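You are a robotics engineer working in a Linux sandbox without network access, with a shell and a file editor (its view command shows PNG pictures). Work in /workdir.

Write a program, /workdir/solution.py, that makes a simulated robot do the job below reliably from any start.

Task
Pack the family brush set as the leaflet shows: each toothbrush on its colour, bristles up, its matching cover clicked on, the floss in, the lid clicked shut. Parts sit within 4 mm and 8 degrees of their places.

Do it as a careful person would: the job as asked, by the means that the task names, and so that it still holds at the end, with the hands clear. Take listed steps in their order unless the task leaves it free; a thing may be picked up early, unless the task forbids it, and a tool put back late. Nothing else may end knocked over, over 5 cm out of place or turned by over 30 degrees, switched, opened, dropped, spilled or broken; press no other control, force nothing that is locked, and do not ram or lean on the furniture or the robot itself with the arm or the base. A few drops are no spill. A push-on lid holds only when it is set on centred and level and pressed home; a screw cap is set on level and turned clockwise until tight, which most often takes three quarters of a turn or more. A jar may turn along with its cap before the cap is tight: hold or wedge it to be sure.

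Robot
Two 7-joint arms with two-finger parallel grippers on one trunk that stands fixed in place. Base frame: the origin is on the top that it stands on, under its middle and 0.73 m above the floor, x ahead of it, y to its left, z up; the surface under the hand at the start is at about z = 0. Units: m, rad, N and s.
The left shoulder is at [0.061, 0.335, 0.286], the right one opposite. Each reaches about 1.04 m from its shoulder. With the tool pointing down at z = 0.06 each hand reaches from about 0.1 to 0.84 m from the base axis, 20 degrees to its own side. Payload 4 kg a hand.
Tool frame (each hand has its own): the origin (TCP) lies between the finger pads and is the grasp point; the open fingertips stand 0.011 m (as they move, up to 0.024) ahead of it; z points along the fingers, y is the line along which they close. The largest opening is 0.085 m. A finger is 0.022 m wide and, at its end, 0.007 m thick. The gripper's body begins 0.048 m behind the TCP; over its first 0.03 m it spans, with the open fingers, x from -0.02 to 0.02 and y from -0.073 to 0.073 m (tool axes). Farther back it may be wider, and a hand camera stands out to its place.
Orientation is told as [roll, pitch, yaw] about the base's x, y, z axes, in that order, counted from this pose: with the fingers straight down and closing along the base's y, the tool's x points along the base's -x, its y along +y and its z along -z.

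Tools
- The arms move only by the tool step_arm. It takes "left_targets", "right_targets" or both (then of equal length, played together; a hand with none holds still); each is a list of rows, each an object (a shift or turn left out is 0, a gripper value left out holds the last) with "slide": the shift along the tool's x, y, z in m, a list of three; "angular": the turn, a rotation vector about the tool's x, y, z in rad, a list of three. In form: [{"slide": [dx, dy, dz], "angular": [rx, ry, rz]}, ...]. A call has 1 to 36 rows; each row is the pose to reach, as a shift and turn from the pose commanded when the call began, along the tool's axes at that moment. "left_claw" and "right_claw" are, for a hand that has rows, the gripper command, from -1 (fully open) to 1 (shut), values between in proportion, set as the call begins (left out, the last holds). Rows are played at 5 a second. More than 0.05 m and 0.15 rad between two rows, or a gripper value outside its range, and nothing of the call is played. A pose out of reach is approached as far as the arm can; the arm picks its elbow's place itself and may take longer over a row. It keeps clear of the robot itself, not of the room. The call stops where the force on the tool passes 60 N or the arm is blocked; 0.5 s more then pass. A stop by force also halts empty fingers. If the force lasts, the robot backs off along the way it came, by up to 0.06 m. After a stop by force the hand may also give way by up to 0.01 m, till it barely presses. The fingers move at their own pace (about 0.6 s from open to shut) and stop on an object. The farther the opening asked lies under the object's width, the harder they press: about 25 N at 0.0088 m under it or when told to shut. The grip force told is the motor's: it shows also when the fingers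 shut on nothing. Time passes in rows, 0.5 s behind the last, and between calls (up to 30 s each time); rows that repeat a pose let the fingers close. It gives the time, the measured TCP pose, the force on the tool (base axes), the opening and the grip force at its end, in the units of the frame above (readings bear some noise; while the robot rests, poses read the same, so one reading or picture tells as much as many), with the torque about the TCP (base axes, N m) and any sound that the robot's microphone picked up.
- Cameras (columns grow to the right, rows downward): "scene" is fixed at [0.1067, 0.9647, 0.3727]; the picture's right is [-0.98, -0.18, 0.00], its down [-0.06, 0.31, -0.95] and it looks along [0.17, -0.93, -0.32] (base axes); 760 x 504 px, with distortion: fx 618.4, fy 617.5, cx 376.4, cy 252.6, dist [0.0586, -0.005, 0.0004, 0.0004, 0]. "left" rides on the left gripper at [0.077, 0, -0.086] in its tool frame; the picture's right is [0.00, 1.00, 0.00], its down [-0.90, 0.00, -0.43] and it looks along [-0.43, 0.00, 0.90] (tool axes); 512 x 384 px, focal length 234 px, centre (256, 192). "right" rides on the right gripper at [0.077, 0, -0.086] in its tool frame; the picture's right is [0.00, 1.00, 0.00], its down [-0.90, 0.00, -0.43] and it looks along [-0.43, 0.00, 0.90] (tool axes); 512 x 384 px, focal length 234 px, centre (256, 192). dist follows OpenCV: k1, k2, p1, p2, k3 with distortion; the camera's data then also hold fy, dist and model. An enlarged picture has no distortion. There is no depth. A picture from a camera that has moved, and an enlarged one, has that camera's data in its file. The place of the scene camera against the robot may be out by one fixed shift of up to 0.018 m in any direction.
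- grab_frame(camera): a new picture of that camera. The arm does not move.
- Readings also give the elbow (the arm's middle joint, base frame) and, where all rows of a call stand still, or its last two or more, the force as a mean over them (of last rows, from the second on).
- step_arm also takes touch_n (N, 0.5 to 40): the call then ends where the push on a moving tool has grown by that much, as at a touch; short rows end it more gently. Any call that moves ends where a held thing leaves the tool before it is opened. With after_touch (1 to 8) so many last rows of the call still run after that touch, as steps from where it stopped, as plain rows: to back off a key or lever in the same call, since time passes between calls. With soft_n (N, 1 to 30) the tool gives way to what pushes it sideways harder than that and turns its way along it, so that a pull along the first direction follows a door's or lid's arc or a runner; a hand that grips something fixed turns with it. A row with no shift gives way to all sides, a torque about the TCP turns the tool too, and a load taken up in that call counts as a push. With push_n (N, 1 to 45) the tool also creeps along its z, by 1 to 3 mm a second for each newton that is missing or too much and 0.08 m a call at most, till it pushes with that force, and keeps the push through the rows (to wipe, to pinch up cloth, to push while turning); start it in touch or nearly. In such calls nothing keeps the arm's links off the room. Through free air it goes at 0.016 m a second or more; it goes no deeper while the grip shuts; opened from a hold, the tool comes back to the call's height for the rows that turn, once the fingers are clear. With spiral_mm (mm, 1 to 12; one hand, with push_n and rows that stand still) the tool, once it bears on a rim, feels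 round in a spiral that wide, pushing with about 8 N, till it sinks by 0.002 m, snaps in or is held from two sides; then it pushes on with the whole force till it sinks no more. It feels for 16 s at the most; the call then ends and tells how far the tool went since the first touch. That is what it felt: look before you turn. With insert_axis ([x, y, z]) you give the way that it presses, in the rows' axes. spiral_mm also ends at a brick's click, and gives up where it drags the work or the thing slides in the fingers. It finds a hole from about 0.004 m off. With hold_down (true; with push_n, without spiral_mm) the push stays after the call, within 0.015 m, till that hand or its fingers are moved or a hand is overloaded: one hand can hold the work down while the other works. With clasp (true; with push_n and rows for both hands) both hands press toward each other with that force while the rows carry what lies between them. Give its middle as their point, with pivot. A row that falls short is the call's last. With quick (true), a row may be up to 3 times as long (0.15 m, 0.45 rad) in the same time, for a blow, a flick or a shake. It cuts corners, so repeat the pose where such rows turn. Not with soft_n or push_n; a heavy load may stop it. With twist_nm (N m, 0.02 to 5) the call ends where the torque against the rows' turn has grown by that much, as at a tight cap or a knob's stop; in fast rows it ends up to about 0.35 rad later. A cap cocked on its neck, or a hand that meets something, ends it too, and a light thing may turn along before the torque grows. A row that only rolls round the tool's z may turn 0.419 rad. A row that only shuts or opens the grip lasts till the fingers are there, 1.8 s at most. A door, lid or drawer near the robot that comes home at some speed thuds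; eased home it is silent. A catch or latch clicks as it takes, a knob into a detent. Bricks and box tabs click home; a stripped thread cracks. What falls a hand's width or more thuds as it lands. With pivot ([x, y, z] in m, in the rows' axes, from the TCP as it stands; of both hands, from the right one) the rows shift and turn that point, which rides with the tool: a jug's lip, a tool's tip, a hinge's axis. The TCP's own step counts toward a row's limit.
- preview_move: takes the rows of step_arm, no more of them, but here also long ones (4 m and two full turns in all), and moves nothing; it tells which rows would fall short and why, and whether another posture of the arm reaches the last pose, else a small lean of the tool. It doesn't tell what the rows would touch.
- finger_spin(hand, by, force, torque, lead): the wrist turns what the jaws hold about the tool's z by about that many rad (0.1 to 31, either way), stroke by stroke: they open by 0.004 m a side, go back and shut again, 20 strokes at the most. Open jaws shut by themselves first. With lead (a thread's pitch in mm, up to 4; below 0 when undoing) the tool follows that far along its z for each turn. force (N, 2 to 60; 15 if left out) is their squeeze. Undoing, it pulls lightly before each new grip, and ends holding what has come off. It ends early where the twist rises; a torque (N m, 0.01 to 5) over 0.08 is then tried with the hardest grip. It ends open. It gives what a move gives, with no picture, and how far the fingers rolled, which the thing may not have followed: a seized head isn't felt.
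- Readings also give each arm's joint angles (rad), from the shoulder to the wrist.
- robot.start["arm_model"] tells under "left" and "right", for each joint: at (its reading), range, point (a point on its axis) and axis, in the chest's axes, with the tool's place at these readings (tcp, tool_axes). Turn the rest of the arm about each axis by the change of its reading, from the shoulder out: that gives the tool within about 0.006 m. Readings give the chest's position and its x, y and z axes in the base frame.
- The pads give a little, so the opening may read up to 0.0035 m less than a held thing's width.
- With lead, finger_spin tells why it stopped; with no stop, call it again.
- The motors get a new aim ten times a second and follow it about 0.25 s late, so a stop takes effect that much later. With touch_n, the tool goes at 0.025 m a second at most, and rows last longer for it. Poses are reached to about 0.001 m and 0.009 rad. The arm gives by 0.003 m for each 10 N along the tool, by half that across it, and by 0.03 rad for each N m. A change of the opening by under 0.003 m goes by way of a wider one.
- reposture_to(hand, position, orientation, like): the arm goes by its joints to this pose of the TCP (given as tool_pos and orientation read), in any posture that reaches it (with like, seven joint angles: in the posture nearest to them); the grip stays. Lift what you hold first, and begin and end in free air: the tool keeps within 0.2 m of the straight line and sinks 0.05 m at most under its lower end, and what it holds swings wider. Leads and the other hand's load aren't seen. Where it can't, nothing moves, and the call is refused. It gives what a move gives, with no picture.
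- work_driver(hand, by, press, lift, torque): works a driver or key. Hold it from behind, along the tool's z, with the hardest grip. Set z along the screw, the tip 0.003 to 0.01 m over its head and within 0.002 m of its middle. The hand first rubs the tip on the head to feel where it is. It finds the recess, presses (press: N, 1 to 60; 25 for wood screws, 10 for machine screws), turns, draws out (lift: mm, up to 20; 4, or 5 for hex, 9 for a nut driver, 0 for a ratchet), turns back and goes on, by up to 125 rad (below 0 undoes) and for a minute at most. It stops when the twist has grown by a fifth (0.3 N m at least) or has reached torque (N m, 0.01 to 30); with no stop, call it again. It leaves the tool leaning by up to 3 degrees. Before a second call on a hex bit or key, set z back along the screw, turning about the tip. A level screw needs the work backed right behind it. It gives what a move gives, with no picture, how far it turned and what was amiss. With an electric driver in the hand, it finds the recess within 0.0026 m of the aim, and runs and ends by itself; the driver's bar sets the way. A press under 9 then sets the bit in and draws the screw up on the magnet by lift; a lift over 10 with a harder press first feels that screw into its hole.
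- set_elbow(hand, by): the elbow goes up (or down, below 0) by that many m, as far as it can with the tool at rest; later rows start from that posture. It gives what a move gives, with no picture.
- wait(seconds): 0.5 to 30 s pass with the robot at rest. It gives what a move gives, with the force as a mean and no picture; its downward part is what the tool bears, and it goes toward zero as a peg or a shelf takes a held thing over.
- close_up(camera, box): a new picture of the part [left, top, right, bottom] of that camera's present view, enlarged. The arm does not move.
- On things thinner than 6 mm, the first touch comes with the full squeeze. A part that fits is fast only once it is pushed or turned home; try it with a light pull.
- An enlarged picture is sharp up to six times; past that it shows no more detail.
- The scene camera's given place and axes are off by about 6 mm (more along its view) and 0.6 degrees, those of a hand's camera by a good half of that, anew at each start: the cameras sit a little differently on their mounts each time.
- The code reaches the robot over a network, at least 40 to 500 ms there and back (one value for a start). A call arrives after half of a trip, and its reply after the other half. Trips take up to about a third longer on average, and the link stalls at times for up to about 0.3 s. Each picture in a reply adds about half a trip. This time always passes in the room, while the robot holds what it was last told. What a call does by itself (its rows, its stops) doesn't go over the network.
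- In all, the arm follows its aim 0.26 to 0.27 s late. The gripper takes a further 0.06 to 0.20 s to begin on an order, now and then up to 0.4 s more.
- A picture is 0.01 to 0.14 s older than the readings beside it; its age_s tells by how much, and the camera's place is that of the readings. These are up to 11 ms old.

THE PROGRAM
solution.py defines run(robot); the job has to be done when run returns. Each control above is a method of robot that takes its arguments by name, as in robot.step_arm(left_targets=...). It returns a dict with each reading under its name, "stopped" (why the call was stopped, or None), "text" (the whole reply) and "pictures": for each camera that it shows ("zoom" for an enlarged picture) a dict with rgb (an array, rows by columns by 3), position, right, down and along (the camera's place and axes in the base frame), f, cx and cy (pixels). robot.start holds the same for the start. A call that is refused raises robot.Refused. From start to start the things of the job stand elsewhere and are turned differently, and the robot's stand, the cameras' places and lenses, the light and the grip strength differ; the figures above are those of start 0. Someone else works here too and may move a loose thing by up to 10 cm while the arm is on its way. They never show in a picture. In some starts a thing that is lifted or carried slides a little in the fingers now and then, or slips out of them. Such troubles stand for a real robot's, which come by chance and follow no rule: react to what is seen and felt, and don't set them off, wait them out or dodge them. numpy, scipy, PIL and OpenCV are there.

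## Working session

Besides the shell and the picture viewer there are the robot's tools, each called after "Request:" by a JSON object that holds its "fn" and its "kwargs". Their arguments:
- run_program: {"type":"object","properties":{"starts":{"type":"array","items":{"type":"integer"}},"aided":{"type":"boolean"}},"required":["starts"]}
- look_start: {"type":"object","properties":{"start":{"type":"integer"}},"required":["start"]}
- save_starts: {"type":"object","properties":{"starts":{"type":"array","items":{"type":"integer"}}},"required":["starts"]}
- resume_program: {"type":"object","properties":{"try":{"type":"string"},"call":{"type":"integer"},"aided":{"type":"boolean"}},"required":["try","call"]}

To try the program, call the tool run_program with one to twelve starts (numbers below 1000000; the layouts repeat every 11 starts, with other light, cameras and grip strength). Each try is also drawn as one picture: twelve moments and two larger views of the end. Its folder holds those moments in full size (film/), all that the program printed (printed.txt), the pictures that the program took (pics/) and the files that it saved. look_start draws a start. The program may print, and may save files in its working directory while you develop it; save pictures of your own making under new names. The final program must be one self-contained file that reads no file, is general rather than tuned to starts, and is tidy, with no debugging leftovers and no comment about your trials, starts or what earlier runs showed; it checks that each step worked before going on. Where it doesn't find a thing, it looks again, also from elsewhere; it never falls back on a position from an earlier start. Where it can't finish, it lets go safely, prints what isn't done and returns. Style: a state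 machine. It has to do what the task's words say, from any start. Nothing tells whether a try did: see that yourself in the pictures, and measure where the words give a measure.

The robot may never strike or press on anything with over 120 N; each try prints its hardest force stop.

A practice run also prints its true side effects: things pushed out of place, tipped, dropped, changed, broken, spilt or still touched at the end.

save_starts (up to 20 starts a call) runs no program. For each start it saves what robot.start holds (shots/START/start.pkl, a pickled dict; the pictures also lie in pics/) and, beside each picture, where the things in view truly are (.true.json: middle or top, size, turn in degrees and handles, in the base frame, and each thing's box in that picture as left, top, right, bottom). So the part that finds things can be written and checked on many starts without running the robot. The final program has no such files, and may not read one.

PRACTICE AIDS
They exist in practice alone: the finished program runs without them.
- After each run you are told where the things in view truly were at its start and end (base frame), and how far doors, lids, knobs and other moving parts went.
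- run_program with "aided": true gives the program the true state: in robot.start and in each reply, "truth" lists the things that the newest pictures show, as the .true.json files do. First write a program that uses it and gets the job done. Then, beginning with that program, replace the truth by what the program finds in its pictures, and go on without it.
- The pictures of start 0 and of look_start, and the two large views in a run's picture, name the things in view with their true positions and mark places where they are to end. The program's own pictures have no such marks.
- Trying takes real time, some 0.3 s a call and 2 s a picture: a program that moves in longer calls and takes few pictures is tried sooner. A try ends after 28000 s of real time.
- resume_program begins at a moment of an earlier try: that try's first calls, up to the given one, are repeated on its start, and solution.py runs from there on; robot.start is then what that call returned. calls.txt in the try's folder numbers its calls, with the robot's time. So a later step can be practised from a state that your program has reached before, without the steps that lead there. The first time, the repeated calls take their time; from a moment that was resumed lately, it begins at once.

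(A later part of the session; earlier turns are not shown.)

```bash
cd /workdir && cat src/20_vision.py
```

```text
# ------------------------------------------------------------------------------------------------------ vision

# For each tint: its range of hues in degrees, its least saturation in shade and in light, and its least brightness.
HUES = {"orange": ((8, 33), (0.8, 0.5), 25), "green": ((68, 175), (0.42, 0.42), 12), "pink": ((305, 364), (0.33, 0.33), 35),
        "blue": ((205, 255), (0.35, 0.35), 20), "maroon": ((-18, 27), (0.22, 0.22), 30)}
TINTS = (*HUES, "white", "ink")
TINT_NUMBER = {None: 0} | {tint: number + 1 for number, tint in enumerate(TINTS)}
# Whether a tint may be lost against a backdrop; under the clear lid, orange and pink look much like maroon.
ALIKE = np.array([[tint == backdrop or tint == "maroon" and backdrop in ("orange", "pink") for backdrop in TINT_NUMBER]
                  for tint in TINT_NUMBER])

CREAM = np.array([195.0, 185.0, 162.0])
FREE = np.array([0.02, 0.02, 0.01, 0.6, 0.6, 0.6])
NEARLY_LEVEL = np.array([0.02, 0.02, 0.01, 0.002, 0.05, 0.6])
LEVEL = np.array([0.02, 0.02, 0.01, 1e-4, 1e-4, 0.6])
SLIDING = np.array([0.02, 0.02, 1e-4, 1e-4, 1e-4, 0.3])
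HELD = np.array([0.0004, 0.0004, 0.0003, 0.002, 0.004, 0.004])
SLID = np.array([0.0015, 0.0004, 0.005, 0.002, 0.1, 0.004])
MOUNT_ERROR = np.array([0.004, 0.004, 0.004, 0.006, 0.006, 0.006])
WIDE_SEARCH, NARROW_SEARCH = (8, 6, 4, 3, 2), (3, 2, 1.5, 1.5)


def sample(image, pixels):
    pixels = pixels.astype(np.float32)
    return cv2.remap(image, pixels[..., 0], pixels[..., 1], cv2.INTER_LINEAR, borderMode=cv2.BORDER_REPLICATE)


def fill(image, polygon, value):
    cv2.fillConvexPoly(image, np.round(np.clip(polygon, -2e4, 2e4) * 16).astype(np.int32), value, shift=4)


def hull(pixels):
    return cv2.convexHull(pixels.astype(np.float32), returnPoints=False)[:, 0]


def finger_pieces(opening):
    inner, tip = opening / 2 / MM - 0.3, fingertip(opening) / MM + 0.7
    finger = [corners((-12, 12), (inner, inner + 8.5), (tip - 39, tip)),
              corners((-12, 12), (inner + 4, inner + 15), (tip - 39, tip - 8)),
              np.r_[corners((-19, 19), (inner, inner + 30), (tip - 50, tip - 36)), corners((-20, 20), (12, 62), (-62,))],
              corners((-22, 36), (0, 45), (-75, -62))]
    return [points * (1, side, 1) for points in finger for side in (-1, 1)]


class Picture:
    """A hand camera's picture, with what is known to hide things in it or to lie behind them."""

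    def __init__(self, shot, arm, scenery=()):
        self.arm, self.raw = arm, shot["rgb"]
        axes = Rotation.from_matrix(np.c_[shot["right"], shot["down"], shot["along"]])
        self.nominal = placed(turn(axes.as_rotvec()), shot["position"])
        self.focal, self.centre = shot["f"], np.array([shot["cx"], shot["cy"]]) - 0.5
        self.tool, self.opening = self.nominal @ inverse(CAMERA_ON_TOOL), arm.opening
        self.allow_for(scenery)

    def allow_for(self, scenery):
        """Balances the colours, and notes for each pixel the height and tint of the known thing that shows there."""
        self.rgb = (self.raw * self.arm.gains).astype(np.float32)
        self.likeness = functools.lru_cache(maxsize=None)(self.rate)
        self.tops, self.backdrop = (np.zeros(self.rgb.shape[:2], kind) for kind in (np.float32, np.uint8))
        for piece in sorted(scenery, key=lambda piece: piece.points[:, 2].max()):
            self.draw(piece.points, piece.points[:, 2].max(), piece.tint)
        for points in finger_pieces(self.opening):
            self.draw(apply(self.tool, points), 1.0, None)
        self.tops[[0, 1, -2, -1]] = self.tops[:, [0, 1, -2, -1]] = 1.0

    @property
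    def camera(self):
        return self.nominal @ self.arm.mount

    def pixels(self, points):
        """Where points, given in the camera's frame, show."""
        return self.centre + self.focal * points[..., :2] / np.maximum(points[..., 2:], 0.005)

    def project(self, points):
        return self.pixels(apply(inverse(self.camera), points))

    def ground(self, pixels, height):
        camera = self.camera
        rays = np.c_[(pixels - self.centre) / self.focal, np.ones(len(pixels))] @ camera[:3, :3].T
        return camera[:3, 3] + rays * (height - camera[2, 3]) / np.minimum(rays[:, 2:], -0.05)

    def draw(self, points, top, tint):
        pixels = self.project(points)
        polygon = pixels[hull(pixels)]
        fill(self.tops, polygon, float(top))
        fill(self.backdrop, polygon, TINT_NUMBER[tint])

    def rate(self, tint):
        """How much each pixel looks like the tint, from 0 to 1. White and ink are judged against their surroundings."""
        smooth = cv2.GaussianBlur(self.rgb, (0, 0), 0.6)
        hue, saturation, brightness = cv2.split(cv2.cvtColor(smooth, cv2.COLOR_RGB2HSV))

        def contrast(image, operation, size):
            size = int(size * self.focal / self.camera[2, 3]) | 1
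            return (image + 25) / (cv2.morphologyEx(image, operation, np.ones((size, size), np.uint8)) + 25)

        if tint == "white":
            greenness = smooth @ (-0.5, 1, -0.5) / (brightness + 10)
            margins = [(contrast(smooth.min(2), cv2.MORPH_OPEN, 0.04) - 1.4) / 0.3, (0.065 - greenness) / 0.06,
                       (np.interp(brightness, (80, 190), (0.33, 0.22)) - saturation) / 0.2]
        elif tint == "ink":
            margins = [(0.75 - contrast(smooth, cv2.MORPH_CLOSE, 0.006).min(2)) / 0.3]
        else:
            (low, high), least, dimmest = HUES[tint]
            margins = [((high - low) / 2 - np.abs((hue - (low + high) / 2 + 180) % 360 - 180)) / 12,
                       (saturation - np.interp(brightness, (40, 200), least)) / 0.2, (brightness - dimmest) / 20]
        return np.clip(0.5 + np.min(margins, 0), 0, 1).astype(np.float32)

    def news(self, tint):
        """The likeness to the tint, wherever no known thing accounts for it."""
        known = cv2.dilate(ALIKE[TINT_NUMBER[tint], self.backdrop].astype(np.uint8), np.ones((5, 5), np.uint8))
        return self.likeness(tint) * ((self.tops < 1) & (known == 0))

    def filling(self, tint, points):
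        """How much the picture looks like the tint at those of the points that nothing is known to hide."""
        pixels = self.project(points[None])
        return sample(self.likeness(tint), pixels)[sample(self.tops, pixels) < points[:, 2] + 0.003]

    def stencil(self, points, middle, cell):
        """Weights on a level grid about the middle: positive in the points' silhouette, negative in a band around it."""
        polygon = (self.ground(self.project(middle + points), middle[2]) - middle)[:, :2] / cell
        band = int(np.ceil(0.004 / cell))
        half = int(np.abs(polygon).max()) + band + 2
        inside = np.zeros((2 * half + 1,) * 2, np.float32)
        fill(inside, polygon[hull(polygon)] + half, 1.0)
        outside = cv2.dilate(inside, np.ones((2 * band + 1,) * 2, np.uint8)) - inside
        return inside / inside.sum() - outside / outside.sum()

    def outline(self, shape, pose, spacing):
        """Points on the shape's visible outlines, with their outward directions in the picture and their tints."""
        view = inverse(self.camera) @ pose
        facing = view[:3, 2] @ unit(view[:3, 3]) < -0.2
        pieces = sorted((piece for piece in shape if facing or piece.layer != PRINTED_ON_TOP),
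                        key=lambda piece: (piece.layer, -np.linalg.norm(apply(view, piece.points.mean(0)))))
        drawn, found = np.full(self.tops.shape, len(pieces), np.uint8), []
        tints = np.array([TINT_NUMBER[piece.tint] for piece in pieces] + [0])
        for number, piece in enumerate(pieces):
            pixels = self.pixels(apply(view, piece.points))
            ring = hull(pixels)
            fill(drawn, pixels[ring], number)
            if piece.tint:
                following = np.roll(ring, -1)
                sides = pixels[following] - pixels[ring]
                lengths = np.linalg.norm(sides, axis=1)
                along = np.arange(spacing / 2, lengths.sum(), spacing)
                side = np.searchsorted(np.cumsum(lengths), along)
                share = ((np.cumsum(lengths)[side] - along) / lengths[side])[:, None]
                found.append(np.c_[share * piece.points[ring[side]] + (1 - share) * piece.points[following[side]],
                                   unit(sides[side])[:, ::-1] * (1, -1), np.full(len(side), number)])
        points, normals, numbers = np.split(np.concatenate(found), (3, 5), axis=1)
        numbers, pixels = numbers[:, 0].astype(int), self.pixels(apply(view, points))
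        inner, outer = (tuple(np.clip(np.round(pixels + step * normals).astype(int)[:, ::-1], 0,
                                      np.subtract(drawn.shape, 1)).T) for step in (-1.0, 2.0))
        tint, height = tints[numbers], apply(pose, points)[:, 2] + 0.003
        keep = ((drawn[inner] == numbers) & (tints[drawn[outer]] != tint)
                & ((drawn[outer] < numbers) | (drawn[outer] == len(pieces)) & ~ALIKE[tint, self.backdrop[outer]])
                & (np.maximum(self.tops[inner], self.tops[outer]) < height))
        return points[keep], normals[keep], tint[keep]


def matches(pictures, tint, box, lean, middle, reach, rises=(0.0,)):
    """Poses about the middle in which the leaning box covers the tint and has none around it, the best score first."""
    length = np.ptp(box[:, 0])
    cell = max(length / 60, reach / 160, 0.0012)
    steps = np.arange(-reach, reach, cell)
    plane = np.stack(np.broadcast_arrays(steps, steps[:, None], 0.0), -1)
    news, poses, scores = [picture.news(tint) for picture in pictures], [], []
    for centre in (middle + rise * Z for rise in rises):
        maps = [sample(image, picture.project(centre + plane)) for image, picture in zip(news, pictures)]
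        for yaw in np.arange(0, np.pi, min(0.012 / length, 0.26)):
            attitude = turn(yaw * Z) @ turn(lean)
            poses.append(placed(attitude, centre) @ shift(*-box.mean(0)))
            stencils = [picture.stencil(apply(attitude, box - box.mean(0)), centre, cell) for picture in pictures]
            scores.append(np.mean([cv2.filter2D(image, -1, stencil, borderType=cv2.BORDER_CONSTANT)
                                   for image, stencil in zip(maps, stencils)], 0))
    best, choice = np.max(scores, 0), np.argmax(scores, 0)
    peaks = np.argwhere((best == cv2.dilate(best, np.ones((int(0.04 / cell) | 1,) * 2, np.uint8))) & (best > 0.15))
    return sorted(((best[peak], shift(*plane[peak]) @ poses[choice[peak]]) for peak in map(tuple, peaks)),
                  key=lambda match: -match[0])


class Edges:
    """The outline of a shape, paired with the nearest edges of the same tint in one picture."""

    def __init__(self, picture, shape, pose, reach):
        self.picture = picture
        self.pixel = max(apply(inverse(picture.camera), pose[:3, 3])[2], 0.05) / picture.focal
        points, normals, tints = picture.outline(shape, pose, max(1.2 * MM / self.pixel, 3))
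        pixels = picture.project(apply(pose, points))
        steps = np.arange(-np.ceil(reach / self.pixel) - 1, np.ceil(reach / self.pixel) + 2)
        offsets = np.full(len(points), np.inf)
        for tint, number in TINT_NUMBER.items():
            if (chosen := tints == number).any():
                lines = pixels[chosen, None] + steps[:, None] * normals[chosen, None]
                profile = sample(picture.likeness(tint), lines)
                before, after = profile[:, :-1], profile[:, 1:]
                leaves = (before > 0.5) & (after <= 0.5) & (sample(picture.tops, lines)[:, 1:] < 0.5)
                places = np.where(leaves, steps[:-1] + (before - 0.5) / np.maximum(before - after, 1e-6), np.inf)
                offsets[chosen] = places[np.arange(len(places)), np.abs(places).argmin(1)]
        found = np.isfinite(offsets)
        self.sought, self.points, self.normals = len(points), points[found], normals[found]
        self.pixels = self.sharpened(pixels[found] + offsets[found, None] * self.normals)

    def sharpened(self, pixels):
        """Moves each edge to where the colour is halfway between its two sides."""
        if not len(pixels):
            return pixels
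        profile = sample(self.picture.rgb, pixels[:, None] + np.arange(-2.5, 3)[:, None] * self.normals[:, None])
        contrast = profile[:, 0] - profile[:, -1]
        inside = np.einsum("nsc,nc->ns", profile - profile[:, -1:], contrast) / ((contrast ** 2).sum(1)[:, None] + 1)
        return pixels + np.clip(np.clip(inside, 0, 1).sum(1) - 3, -1.5, 1.5)[:, None] * self.normals

    def misses(self, pose, mount=None):
        camera = self.picture.camera if mount is None else self.picture.nominal @ mount
        pixels = self.picture.pixels(apply(inverse(camera) @ pose, self.points))
        return ((pixels - self.pixels) * self.normals).sum(1) * self.pixel


def solve(misses, step, spread, noise):
    """Robust least squares; the step is expected to be zero within its spread."""
    for _ in range(2):
        miss = misses(step)
        slopes = np.stack([(misses(step + 1e-5 * axis) - miss) / 1e-5 for axis in np.eye(len(step))], 1)
        change = np.zeros(len(step))
        for _ in range(3):
            weighted = slopes.T / (noise ** 2 + 4 * (miss + slopes @ change) ** 2)
            change = -np.linalg.solve(weighted @ slopes + np.diag(spread ** -2), weighted @ miss + step / spread ** 2)
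        step = step + change
    return step


@dataclass
class Fit:
    """A pose, and how many of the outline points that were sought for it lie on an edge."""
    pose: np.ndarray
    hits: int
    sought: int

    @property
    def share(self):
        return self.hits / max(self.sought, 20)

    @property
    def merit(self):
        return self.hits - (self.sought - self.hits)


def fit(pictures, shape, guess, spread=FREE, reaches=WIDE_SEARCH + NARROW_SEARCH, axes=None):
    """Moves the shape from the guess until its outlines lie on the pictures' edges.

    The spread tells how far it is likely to be off along and about its own axes, or those of another pose.
    """
    axes = guess if axes is None else axes
    offset, step, edges = inverse(axes) @ guess, np.zeros(6), []
    for reach in reaches:
        edges = [Edges(picture, shape, nudged(axes, step) @ offset, reach * MM) for picture in pictures]
        step = solve(lambda step: np.concatenate([each.misses(nudged(axes, step) @ offset) for each in edges]),
                     step, spread, reach * MM / 2)
    pose = nudged(axes, step) @ offset
    return Fit(pose, sum(int((np.abs(each.misses(pose)) < max(0.7 * MM, 1.5 * each.pixel)).sum()) for each in edges),
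               sum(each.sought for each in edges))


def best_fit(pictures, shape, guesses, spread=FREE, variations=()):
    """The best fit from the guesses or their variations; exactly level, unless the pictures speak against that."""
    def best(poses, reaches):
        return sorted((fit(pictures, shape, pose, spread, reaches) for pose in poses), key=lambda each: -each.merit)

    rough = best([*guesses, *(pose @ flip for pose in guesses for flip in variations[:3])], WIDE_SEARCH)
    found = best([each.pose for each in rough[:3]], NARROW_SEARCH)[0]
    for _ in range(4 if variations else 0):
        rival = best([found.pose @ variation for variation in variations], (4, *NARROW_SEARCH))[0]
        if rival.merit < found.merit + 0.03 * found.sought:
            break
        found = rival
    if tilt(found.pose) < 0.25:
        level = fit(pictures, shape, levelled(found.pose), LEVEL, NARROW_SEARCH)
        if level.share > found.share - 0.05:
            return level
    return found


def calibrate(pictures, shape, case):
    """The camera's true place on its mount and the case's pose, from pictures of the case; also the share of hits."""
    alone = np.array([0.01, 0.01, 0.005, 0.02, 0.02, 0.1])
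    edges = [Edges(picture, shape, fit([picture], shape, case, alone, (14, 10) + WIDE_SEARCH + NARROW_SEARCH).pose, MM)
             for picture in pictures]

    def misses(step):
        return np.concatenate([each.misses(nudged(case, step[:6]), nudged(np.eye(4), step[6:])) for each in edges])

    step = np.zeros(12)
    for noise in (20, 8, 4):
        step = solve(misses, step, np.r_[0.02, 0.02, 0.001, 1e-4, 1e-4, 0.2, MOUNT_ERROR], noise * MM)
    share = (np.abs(misses(step)) < MM).sum() / max(sum(each.sought for each in edges), 1)
    return nudged(np.eye(4), step[6:]), nudged(case, step[:6]), share


def white_balance(pictures, case):
    """The gains that give the cream between the lanes' patches its true colour."""
    spots = apply(case, [[(lane * MM + x, y, FLOOR * MM) for x in (-0.005, 0.005) for y in (-0.048, -0.042)]
                         for lane in LANES])
    seen = np.concatenate([sample(picture.raw, picture.project(spots)).reshape(-1, 3) for picture in pictures])
    return CREAM / np.maximum(np.median(seen, 0), 40)


def find_case(picture):
    """How well the case's pattern of patches matches in a wide picture, its pose there and the lanes' colours."""
    cell, half = 0.003, 42
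    xs, ys = np.arange(-0.05, 0.75, cell), np.arange(-0.75, 0.75, cell)
    pixels = picture.project(np.stack(np.broadcast_arrays(xs, ys[:, None], FLOOR * MM), -1))
    coloured = sample(np.max([picture.likeness(colour) for colour in COLOURS], 0) * (picture.tops < 1), pixels)
    patches = [piece.points for piece in case_shape(COLOURS) if piece.tint]
    best = (-1, None)
    for yaw in np.radians(np.arange(0, 360, 5)):
        pattern = np.zeros((2 * half + 1,) * 2, np.float32)
        for patch in patches:
            polygon = apply(turn(yaw * Z), patch)[:, :2] / cell + half
            fill(pattern, polygon[hull(polygon)], 1.0)
        match = cv2.matchTemplate(coloured, pattern - 0.3, cv2.TM_CCORR) / (0.7 * pattern.sum())
        _, score, _, (column, row) = cv2.minMaxLoc(match)
        if score > best[0]:
            best = score, shift(xs[column + half], ys[row + half]) @ turn(yaw * Z)
    spots = picture.project(apply(best[1], [[(lane * MM, y * MM, FLOOR * MM) for y in range(0, 45, 4)] for lane in LANES]))
    votes = np.array([sample(picture.likeness(colour), spots).mean(1) for colour in COLOURS])
    return *best, [COLOURS[number] for number in linear_sum_assignment(-votes.T)[1]]


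def find_leaflet(pictures, case):
    """Heights over the relief's cells: behind the board, a steep ramp starts wherever the table is hidden."""
    cell = 4
    xs, ys = (origin + np.arange(0, size, cell) * MM for origin, size in zip(Relief.ORIGIN, Relief.SIZE))
    points = np.stack(np.broadcast_arrays(xs[:, None], ys, 0.0), -1)
    beyond = apply(inverse(case), points)[..., 0] - BOARD[:, 0].max()
    hidden = np.zeros(beyond.shape, bool)
    for picture in pictures:
        pixels = picture.project(points)
        red, green, _ = cv2.split(sample(picture.rgb, pixels) + 8)
        warmth, seen = np.log(red / green), (sample(picture.tops, pixels) < 0.5) & (beyond > 0.008)
        if (near := seen & (beyond < 0.03)).any():
            warm = cv2.medianBlur((seen & (warmth > np.median(warmth[near]) + 0.15)).astype(np.uint8), 3)
            hidden |= cv2.morphologyEx(warm, cv2.MORPH_OPEN, np.ones((5, 21), np.uint8)) > 0
    ramp = np.minimum(np.cumsum(np.maximum.accumulate(hidden, 0), 0) * cell * MM * LEAFLET_SLOPE, LEAFLET_HEIGHT)
    return cv2.resize(ramp.astype(np.float32), Relief.SIZE[::-1])
```

```bash
cd /workdir && cat src/30_motion.py src/35_parts.py
```

```text
# ------------------------------------------------------------------------------------------------ room and arms

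WIDE_OPEN = 0.085
CAMERA_ON_TOOL = shift(0.077, 0, -0.086) @ turn(-0.4444 * Y) @ turn(np.pi / 2 * Z)
TOOL_LENGTH, UPPER_ARM, FOREARM = 0.3095, 0.4208, 0.3143
NEAR_REACH, EASY_REACH, FAR_REACH = 0.257, 0.38, 0.718
SAFE_HEIGHT = 0.32
LONGEST_ROW = (0.048, 0.145)
GIVE = np.array([0.15, 0.15, 0.4]) * MM     # of the tool, for each newton


def fingertip(opening):
    """How far the fingertips stand ahead of the tool's origin."""
    return 0.024 - 0.93 * (0.057 - np.sqrt(0.057 ** 2 - (opening / 2 - 0.005) ** 2))


@functools.lru_cache(maxsize=None)
def hand_points(narrow, wide):
    """Points on the fingers and on the rest of a hand whose opening moves between two widths."""
    fingers, body = [], []
    for opening in (narrow, wide):
        inner, tip = opening / 2, fingertip(opening)
        for back, thickness in ((0, 7.2), (9, 13), (22, 15)):
            height = (tip - back * MM,) * 2
            fingers.append(lattice((-0.0113, 0.0113), (inner, inner + thickness * MM), height, 0.003))
        body.append(lattice((-0.018, 0.018), (inner, inner + 0.026), (tip - 0.04,) * 2, 0.013))
    body.append(lattice((-0.02, 0.02), (0, 0.063 + 0.12 * wide), (-0.078, -0.048), 0.02))
    body.append(lattice((0.066, 0.098), (0, 0.012), (-0.111, -0.081), 0.016))
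    body.append(lattice((0.04, 0.08), (0, 0.045), (-0.18, -0.145), 0.025))
    around = np.linspace(0, np.pi, 7)
    for back in np.arange(0.085, 0.37, 0.03):
        radius = 0.04 if back < 0.13 else 0.048 if back < 0.25 else 0.065
        body.append(np.c_[radius * np.cos(around), radius * np.sin(around), np.full(len(around), -back)])
    return tuple(np.concatenate(side + [points * (1, -1, 1) for points in side]) for side in (fingers, body))


class Relief:
    """The height of everything on the table, as a map with one cell a millimetre."""
    ORIGIN, SIZE = np.array([-0.2, -0.9]), (1100, 1800)

    def __init__(self, solids, leaflet):
        self.height = np.zeros(self.SIZE, np.float32)
        for solid in sorted(solids, key=lambda points: points[:, 2].max()):
            cells = np.round((solid[:, 1::-1] - self.ORIGIN[::-1]) / MM).astype(np.int32)
            cv2.fillConvexPoly(self.height, cv2.convexHull(cells), float(solid[:, 2].max()))
        self.height = np.maximum(self.height, leaflet)
        self.padded = cv2.dilate(self.height, np.ones((13, 13), np.uint8)) + 0.004

    def cells(self, points):
        cells = np.clip(np.round((points[..., :2] - self.ORIGIN) / MM).astype(int), 0, np.subtract(self.SIZE, 1))
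        return cells[..., 0], cells[..., 1]

    def clearance(self, points, padded=False):
        return float((points[:, 2] - (self.padded if padded else self.height)[self.cells(points)]).min())

    def fits(self, tool, narrow, wide=None, spare=0.001):
        fingers, body = hand_points(round(narrow, 3), round(wide or narrow, 3))
        return self.clearance(apply(tool, fingers)) >= spare and self.clearance(apply(tool, body), True) >= 0

    def passes(self, tool, opening, load=None):
        """Whether the hand, with the points of its load, has room to travel through this pose."""
        points = np.concatenate(hand_points(round(opening, 3), round(opening, 3)) + (() if load is None else (load,)))
        return self.clearance(apply(tool, points), True) >= 0.002


class Arm:
    """One arm. Every move is reckoned from the measured pose and checked on arrival."""

    def __init__(self, link, name):
        self.link, self.name = link, name
        start, model = link.reply, link.reply["arm_model"][name]
        self.shoulder = np.array(model["point"][1]) @ np.array(start["chest axes"]) + start["chest position"]
        self.sense = np.sign(model["axis"][0][2])
        shot = start["pictures"][name]
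        self.focal, self.frame = shot["f"], np.array(shot["rgb"].shape[1::-1], float)
        self.mount, self.bias, self.gains, self.case = np.eye(4), np.eye(4), np.ones(3), None

    def reading(self, name):
        return self.link.reply[f"{self.name}_{name}"]

    @property
    def told_pose(self):
        angles = Rotation.from_euler("xyz", self.reading("orientation"))
        return placed(turn(angles.as_rotvec()) @ DOWN, self.reading("tool_pos"))

    @property
    def pose(self):
        return self.told_pose @ self.bias

    @property
    def opening(self):
        return self.reading("grip_width")

    @property
    def force(self):
        return np.array(self.reading("wrist_force"))

    @property
    def askew(self):
        """Whether the elbow has wandered far from its upright plane."""
        return abs(self.reading("joint angles")[2]) > 0.7

    def wrist(self, tool):
        return tool[:3, 3] - TOOL_LENGTH * tool[:3, 2] - self.shoulder

    def bearing(self, tool):
        wrist = self.wrist(tool)
        return np.arctan2(wrist[1], wrist[0])

    def twist(self, tool):
        """The last joint's angle for this pose, counted from the middle of its range."""
        return wrap(lean_and_yaw(tool)[1] - self.bearing(tool) - np.pi)

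    def idle_pose(self, x, y):
        """An easy pose high above the table; y counts toward the arm's own side."""
        spot = (x, y * np.sign(self.shoulder[1]), SAFE_HEIGHT)
        return tool_pose(spot, np.pi + self.bearing(tool_pose(spot, 0)))

    def posture(self, tool):
        """Rough joint angles for this pose, with the elbow up."""
        wrist, bearing = self.wrist(tool), self.bearing(tool)
        elbow = np.arccos(np.clip((wrist @ wrist - UPPER_ARM ** 2 - FOREARM ** 2) / (2 * UPPER_ARM * FOREARM), -1, 1))
        shoulder = (np.arctan2(np.hypot(*wrist[:2]), wrist[2])
                    - np.arctan2(FOREARM * np.sin(elbow), UPPER_ARM + FOREARM * np.cos(elbow)))
        slope = shoulder + elbow
        forearm = np.array([np.sin(slope) * np.cos(bearing), np.sin(slope) * np.sin(bearing), np.cos(slope)])
        bend = np.arccos(np.clip(forearm @ tool[:3, 2], -1, 1))
        return [self.sense * bearing, shoulder, 0.0, elbow, 0.0, bend, self.sense * self.twist(tool)]

    def strain(self, tool):
        """Zero for an easy pose, more near the arm's limits, infinite beyond them."""
        reach = np.linalg.norm(self.wrist(tool))
        if not NEAR_REACH <= reach <= FAR_REACH:
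            return np.inf
        joints = self.posture(tool)
        margins = np.array([(reach - NEAR_REACH) / 0.04, (FAR_REACH - reach) / 0.03,
                            (1.95 - joints[5]) / 0.2, (2.9 - abs(joints[6])) / 0.4])
        return np.inf if margins.min() < 0 else float(np.maximum(1 - margins, 0).sum())

    def way(self, stations, stride=0.04, swivel=0.13):
        """Rows from the present pose through the stations, in arcs round the shoulder and turning as the wrist allows."""
        here, rows = self.pose, [self.pose]
        joint = self.sense * self.reading("joint angles")[6]
        twist = joint + wrap(self.twist(here) - joint)
        for station in stations:
            if np.allclose(station, here) and station is not stations[-1]:
                continue
            (lean, yaw), (next_lean, next_yaw) = lean_and_yaw(here), lean_and_yaw(station)
            spin = self.twist(station) - twist + wrap(self.bearing(station) - self.bearing(here))
            if gap(here, station)[1] < 0.1:
                spin = wrap(next_yaw - yaw)
            distance = np.linalg.norm(station[:3, 3] - here[:3, 3])
            radii = [np.hypot(*self.wrist(pose)[:2]) for pose in (here, station)]
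            count = int(np.ceil(max(distance / stride, np.hypot(spin, np.linalg.norm(next_lean - lean)) / swivel, 1)))
            for share in np.arange(1, count + 1) / count:
                row = placed(turn(lean + share * (next_lean - lean)) @ turn((yaw + share * spin) * Z) @ DOWN,
                             here[:3, 3] + share * (station[:3, 3] - here[:3, 3]))
                wrist = self.wrist(row)[:2]
                lack = min(np.interp(share, (0, 1), radii), EASY_REACH) - np.hypot(*wrist)
                if lack > 0 and distance > 0.08:
                    row[:2, 3] += lack * unit(wrist)
                rows += steps_between(rows[-1], row, *LONGEST_ROW)
            twist += spin - wrap(self.bearing(station) - self.bearing(here))
            here = station
        return rows[1:]

    def targets(self, rows):
        """The rows as seen from the present pose, with turns that count on past half a circle."""
        back, angular, targets = inverse(self.pose), np.zeros(3), []
        for row in rows:
            short = rotation_vector(back @ row)
            angular = min(short, short - 2 * np.pi * unit(short), key=lambda vector: np.linalg.norm(vector - angular))
            targets.append({"slide": (back @ row)[:3, 3].tolist(), "angular": angular.tolist()})
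        return {f"{self.name}_targets": targets}

    def reaches(self, rows):
        keep = np.unique(np.linspace(0, len(rows) - 1, min(len(rows), 36)).round().astype(int))
        try:
            return "fall short" not in self.link.ask("preview_move", **self.targets([rows[i] for i in keep]))["text"]
        except Setback:
            return False

    def play(self, rows, opening=None, **options):
        """Plays the rows; returns why they were stopped, or None."""
        if opening is not None:
            options[f"{self.name}_claw"] = float(np.clip(1 - 2 * opening / WIDE_OPEN, -1, 1))
        while rows:
            start = self.pose
            count = min([36] + [number for number, row in enumerate(rows) if gap(start, row)[1] > 2.9])
            part, rows = rows[:count], rows[count:]
            if stopped := self.link.call("step_arm", **self.targets(part), **options)["stopped"]:
                return stopped
            distance, angle = gap(self.pose, part[-1])
            if distance > 0.008 + 0.02 * gap(start, part[-1])[0] or angle > 0.04:
                raise Setback(f"the {self.name} arm fell short by {distance / MM:.0f} mm and {angle:.2f} rad")
            if rows:
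                rows = self.way(rows[:1]) + rows[1:]
        return None

    def follow(self, rows, opening=None):
        if stopped := self.play(rows, opening):
            raise Setback(stopped)

    def move(self, *stations, opening=None, stride=0.02):
        self.follow(self.way(stations, stride), opening)

    def reposture(self, tool):
        """Goes by its joints to a pose that points straight down, and arrives in its usual posture."""
        self.link.call("reposture_to", hand=self.name, position=tool[:3, 3].tolist(),
                       orientation=[0.0, 0.0, float(heading(tool @ DOWN))], like=list(map(float, self.posture(tool))))

    def feel(self, tool, force, stride):
        """Moves until the pose is reached or the tool meets something; tells whether it met something."""
        stopped = self.play(self.way([tool], stride, 0.03), touch_n=force)
        if stopped and "left the tool" in stopped:
            raise Setback(stopped)
        return bool(stopped)

    def set_fingers(self, opening):
        self.play([self.pose], opening)

    def nudge(self, step):
        """A small shift of the aim along the base's axes; against something fixed, it only changes the push."""
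        if stopped := self.link.call("step_arm", **self.targets([shift(*step) @ self.pose] * 2))["stopped"]:
            raise Setback(stopped)

    def steer(self, spot, tolerance):
        """Homes in on a spot close by, against the friction in the joints."""
        for _ in range(2):
            if np.linalg.norm(error := spot - self.pose[:3, 3]) > tolerance:
                self.nudge(error)

    def press(self, force, lowest):
        """Presses straight down in short steps; ends at the force, the height or a click."""
        spot = self.pose[:2, 3]
        for _ in range(25):
            push = self.force
            if push[2] >= force or self.pose[2, 3] <= lowest or self.link.latched:
                break
            aside = GIVE[:2] * (push[:2] - np.clip(push[:2], -1, 1)) + 0.4 * (spot - self.pose[:2, 3])
            self.nudge((*aside, -1.2 * MM))

    def feel_round(self, force):
        """Feels for the way down in a small spiral, and then pushes straight down with the force."""
        self.link.call("step_arm", **self.targets([self.pose] * 2), push_n=force, spiral_mm=6,
                       insert_axis=(-self.pose[2, :3]).tolist())

    def ease(self):
        """Takes the push off what the tool is pressing on."""
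        for _ in range(4):
            if self.force[2] > 1.5:
                self.nudge(GIVE * self.force)

    def picture(self, scenery=(), subject=None):
        """A picture of the whole view, or an enlarged one of the subject's points."""
        if subject is None:
            shot = self.link.call("grab_frame", camera=self.name)["pictures"][self.name]
        else:
            points = apply(inverse(self.pose @ CAMERA_ON_TOOL @ self.mount), subject)
            pixels = np.clip(self.frame / 2 + self.focal * points[:, :2] / np.maximum(points[:, 2:], 0.01), 0, self.frame)
            size = self.frame * np.clip((np.ptp(pixels, axis=0) / self.frame).max(), 0.2, 1)
            corner = np.clip((pixels.min(0) + pixels.max(0) - size) / 2, 0, self.frame - size)
            shot = self.link.call("close_up", camera=self.name, box=[int(edge) for edge in (*corner, *corner + size)]
                                  )["pictures"]["zoom"]
        picture = Picture(shot, self, scenery)
        # The camera's place tells the tool's pose more exactly than the tool's own readings do.
        self.bias = inverse(self.told_pose) @ picture.tool
        return picture


class Link:
    """The robot, with its newest readings and the sounds of catches that have not been dealt with yet."""

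    def __init__(self, robot):
        self.robot, self.reply, self.sounds = robot, dict(robot.start), []

    @property
    def latched(self):
        """Whether a catch has been heard to take, and not to pop open since."""
        return bool(self.sounds) and self.sounds[-1] != "pop"

    def ask(self, control, **arguments):
        try:
            reply = getattr(self.robot, control)(**arguments)
        except self.robot.Refused as refusal:
            raise Setback(f"{control} was refused: {refusal}") from None
        self.sounds += re.findall("snap|click|pop", str(reply.get("heard")))
        return reply

    def call(self, control, **arguments):
        self.reply.update(self.ask(control, **arguments))
        return self.reply


# ------------------------------------------------------------------------------------------ parts and their grips

TIP_AND_PALM = ((0, 0, 0.023), (0, 0, -0.05))


@dataclass(frozen=True, eq=False)
class Grip:
    """The tool's pose in a part's frame, the part's width between the pads, and how much the grip is disliked."""
    tool: np.ndarray
    width: float
    cost: float

    def leaves_room_for(self, other):
        """Whether two hands with these grips lie far enough apart along the part, at the fingertips and at the palm."""
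        tips, palms = apply(self.tool, TIP_AND_PALM)[:, 0] - apply(other.tool, TIP_AND_PALM)[:, 0]
        return abs(tips) > 0.032 and np.sign(tips) * palms > 0.06


def packing_grips(sides, places, depths, pitches):
    """Grips from above; a side is the tool's yaw, the width and a cost. Earlier places and depths are preferred."""
    return [Grip(tool_pose((place * MM, 0, (11 * abs(np.sin(pitch)) - depth) * MM), yaw, pitch)
                 @ shift(z=-fingertip(width * MM)), width * MM, cost + 0.2 * first + 0.3 * second + 2 * abs(pitch))
            for yaw, width, cost in sides for first, place in enumerate(places) for second, depth in enumerate(depths)
            for pitch in {sign * pitch for pitch in pitches for sign in (-1, 1)}]


def turning_grips(box):
    """Grips from all round, with which a part can be turned over or taken from a tight spot."""
    grips = []
    for side, pitch in itertools.product((0 * Z, Z, Z / 2, -Z / 2, X / 2, -X / 2), np.radians(np.arange(-180, 180, 15))):
        tool = turn(np.pi * side) @ tool_pose((0, 0, 0), 0, pitch)
        width, pad = np.ptp(box @ tool[:3, 1]), apply(inverse(tool), box * (1 - 0.3 * np.abs(tool[:3, 2])))[:, 2].min()
        for (depth, cost), aside in itertools.product(((4, 0.5), (1.5, 0.7), (-1, 1.2), (-3.5, 2.0)), (0, 6, -6)):
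            if depth - pad / MM > 2.5:
                grips.append(Grip(tool @ shift(aside * MM, 0, depth * MM - fingertip(width)), width,
                                  cost + 0.15 * abs(aside)))
    return grips


def rolling_grips():
    """Grips on a brush that lies on either side or on its bristles."""
    return [replace(grip, tool=shift(z=-1.5 * MM) @ turn(quarters * np.pi / 2 * X) @ grip.tool)
            for quarters, width in ((1, 8), (2, 12), (3, 8))
            for grip in packing_grips(across(width), (50, -15, 38, 62, -25), (4, 2, 0), (0, 0.3, 0.6))]


def across(width, cost=0.0):
    return [(0.0, width, 0.0), (np.pi, width, cost)]


def lengthwise(length, cost=0.0):
    return [(np.pi / 2, length, cost), (-np.pi / 2, length, cost)]


@dataclass(frozen=True, eq=False)
class Kind:
    """What parts of one kind have in common."""
    solids: list
    patch: np.ndarray   # the box in which it shows its tint
    height: float       # of that box, while the part lies about
    leans: list         # how it may lie, apart from half turns
    grips: list         # with which it is packed
    entry: float        # how far above its seat it may first touch something
    top: tuple          # where along it, and how high above its middle, fingertips can press on it
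    force: float        # with which it is seated
    turning: tuple = ()  # grips with which it is turned over by setting it down
    rolling: tuple = ()  # grips with which it is turned over by passing it to the other hand
    clicks: bool = False
    symmetric: bool = False

    def points(self):
        box = self.solids[0]
        return lattice(*zip(box.min(0), box.max(0)), 0.008)

    @property
    def variations(self):
        """Moves that change its silhouette little: half turns first, then quarter rolls and, if it is long, shifts."""
        middle = self.patch.mean(0)
        turns = [shift(*middle) @ turn(np.pi * axis) @ shift(*-middle) for axis in (X, Y, Z, X / 2, -X / 2)]
        shifts = (-0.02, -0.01, 0.01, 0.02) if np.ptp(self.patch[:, 0]) > 0.1 else ()
        return turns + [each @ shift(x) for each in (np.eye(4), *turns[:3]) for x in shifts]

    @property
    def presses(self):
        return packing_grips(across(0), self.top[:1], (-self.top[1],), (0, 0.1, 0.2, 0.3))


COVER_BOX, FLOSS_BOX, LID_HANDLE = (corners(*(around(0, side) for side in size))
                                    for size in ((36, 19, 13.5), (48, 28, 18), (70, 16, 14)))
COVER_ON_BRUSH = shift(HEAD_MIDDLE * MM, 0, 1.6 * MM)
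ROLLS = [roll * X for roll in np.radians((0, 35, -35, 90))]
TUMBLES = ROLLS + [pitch * Y for pitch in np.radians((30, -30, 90))]

BRUSH = Kind([corners((-90, 91), around(0, 12.6), (-5.5, 2.7)), corners((-90, -63), around(0, 12.6), around(0, 11))],
             corners((-63, 91), around(0, 9), (-4, 2)), 0.024, ROLLS,
             packing_grips(across(12, 0.6), (5, 16, -5, 27, 38, 50, -16, 62), (8, 6, 4, 2.5), np.arange(0, 0.8, 0.15)),
             entry=0.013, top=(14, 2.3), force=6, rolling=rolling_grips())
COVERED_BRUSH = replace(BRUSH, solids=[*BRUSH.solids, apply(COVER_ON_BRUSH, COVER_BOX)],
                        patch=corners((-95, 91), around(0, 11), (-4, 2)), top=(HEAD_MIDDLE, 8.35))
COVER = Kind([COVER_BOX], COVER_BOX, 0.017, TUMBLES,
             packing_grips(lengthwise(36), (0,), (-2.5,), (0, 0.1, 0.2)),   # between two covers, a finger would jam
             entry=0.011, top=(0, 6.75), force=20, turning=turning_grips(COVER_BOX), clicks=True, symmetric=True)
FLOSS = Kind([FLOSS_BOX], FLOSS_BOX * 0.93, 0.019, TUMBLES,
             packing_grips(across(28) + lengthwise(48, 0.3), (0,), (2, -0.5), (0, 0.15, 0.3)),
             entry=0.008, top=(0, 9), force=6, turning=turning_grips(FLOSS_BOX))
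LID = Kind([corners(around(0, 209), around(0, 175), (-36, -7)), LID_HANDLE], LID_HANDLE * 0.93, 0.046, ROLLS[:1],
           packing_grips(across(16), (0,), (5,), (0, 0.1, 0.2, 0.3)),
           entry=0.02, top=(0, 6.85), force=20, clicks=True, symmetric=True)


@dataclass(eq=False)
class Part:
    name: str
    kind: Kind
    tint: str
    shape: list
    seat: np.ndarray            # in the case's frame
    brush: "Part" = None        # the brush that a cover belongs on
    pose: np.ndarray = None     # where it was last seen, if it is believed to be there still
    hint: np.ndarray = None     # where to look for it first otherwise
    missing: bool = False
    trapped: bool = False       # no grip has reached it where it lies
    pressed: bool = False       # with the fingertips, since it was last put down
    clicked: bool = False
    packed: bool = False
    attempts: int = 0
    tried: tuple = ()           # the arms that have gone for it, each with the pose of its tool

    @property
    def outline(self):
        return np.concatenate([piece.points for piece in self.shape])

    def lose(self, hint):
        self.pose, self.hint, self.packed = None, hint, False

    def times_tried(self, arm, tool):
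        return sum(other is arm and is_near(earlier, tool, 0.01, 0.4) for other, earlier in self.tried)

    def put_on(self, cover):
        """From now on, this brush and its cover are one part."""
        self.name, self.kind = f"covered {self.name}", COVERED_BRUSH
        self.shape = handle_shape(self.tint) + [piece.at(COVER_ON_BRUSH) for piece in cover.shape]

    def ways_round(self, pose):
        return [pose, pose @ HALF_TURN] if self.kind.symmetric else [pose]

    def fills(self, pictures, pose):
        """Whether its outline, in this pose, is mostly filled with its tint."""
        patch = self.kind.patch
        points = apply(pose, lattice(*zip(patch.min(0), patch.max(0)), 0.004))
        seen = np.concatenate([picture.filling(self.tint, points) for picture in pictures])
        return seen.sum() > 0.45 * len(seen)

    def locate(self, pictures, spot, reach, guesses):
        """Fits its shape, from the guesses and from the poses near the spot that suit its silhouette best."""
        kind = self.kind
        suited = sorted((match for lean in kind.leans
                         for match in matches(pictures, self.tint, kind.patch, lean, spot, reach, (-0.01, 0.0, 0.01))[:1]),
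                        key=lambda match: -match[0])
        if not (guesses := [*guesses, *(pose for _, pose in suited[:4])]):
            return None
        if kind is LID:
            return best_fit(pictures, self.shape, guesses, NEARLY_LEVEL)
        return best_fit(pictures, self.shape, guesses, FREE, kind.variations)


def packing_list(colours):
    """The parts in the leaflet's order."""
    def seat(x, y, z, yaw=np.pi / 2):
        return shift(x * MM, y * MM, z * MM) @ turn(yaw * Z)

    brushes = [Part(f"{colour} brush", BRUSH, colour, brush_shape(colour), seat(lane, -0.6, 25.5))
               for lane, colour in zip(LANES, colours)]
    covers = [Part(f"{brush.tint} cover", COVER, brush.tint, cover_shape(brush.tint), brush.seat @ COVER_ON_BRUSH, brush)
              for brush in brushes]
    return [*brushes, *covers, Part("floss", FLOSS, "white", floss_shape(), seat(-61.7, 0, 22.5, -np.pi / 2)),
            Part("lid", LID, "maroon", lid_shape(), seat(0, 0, 48.8))]
```

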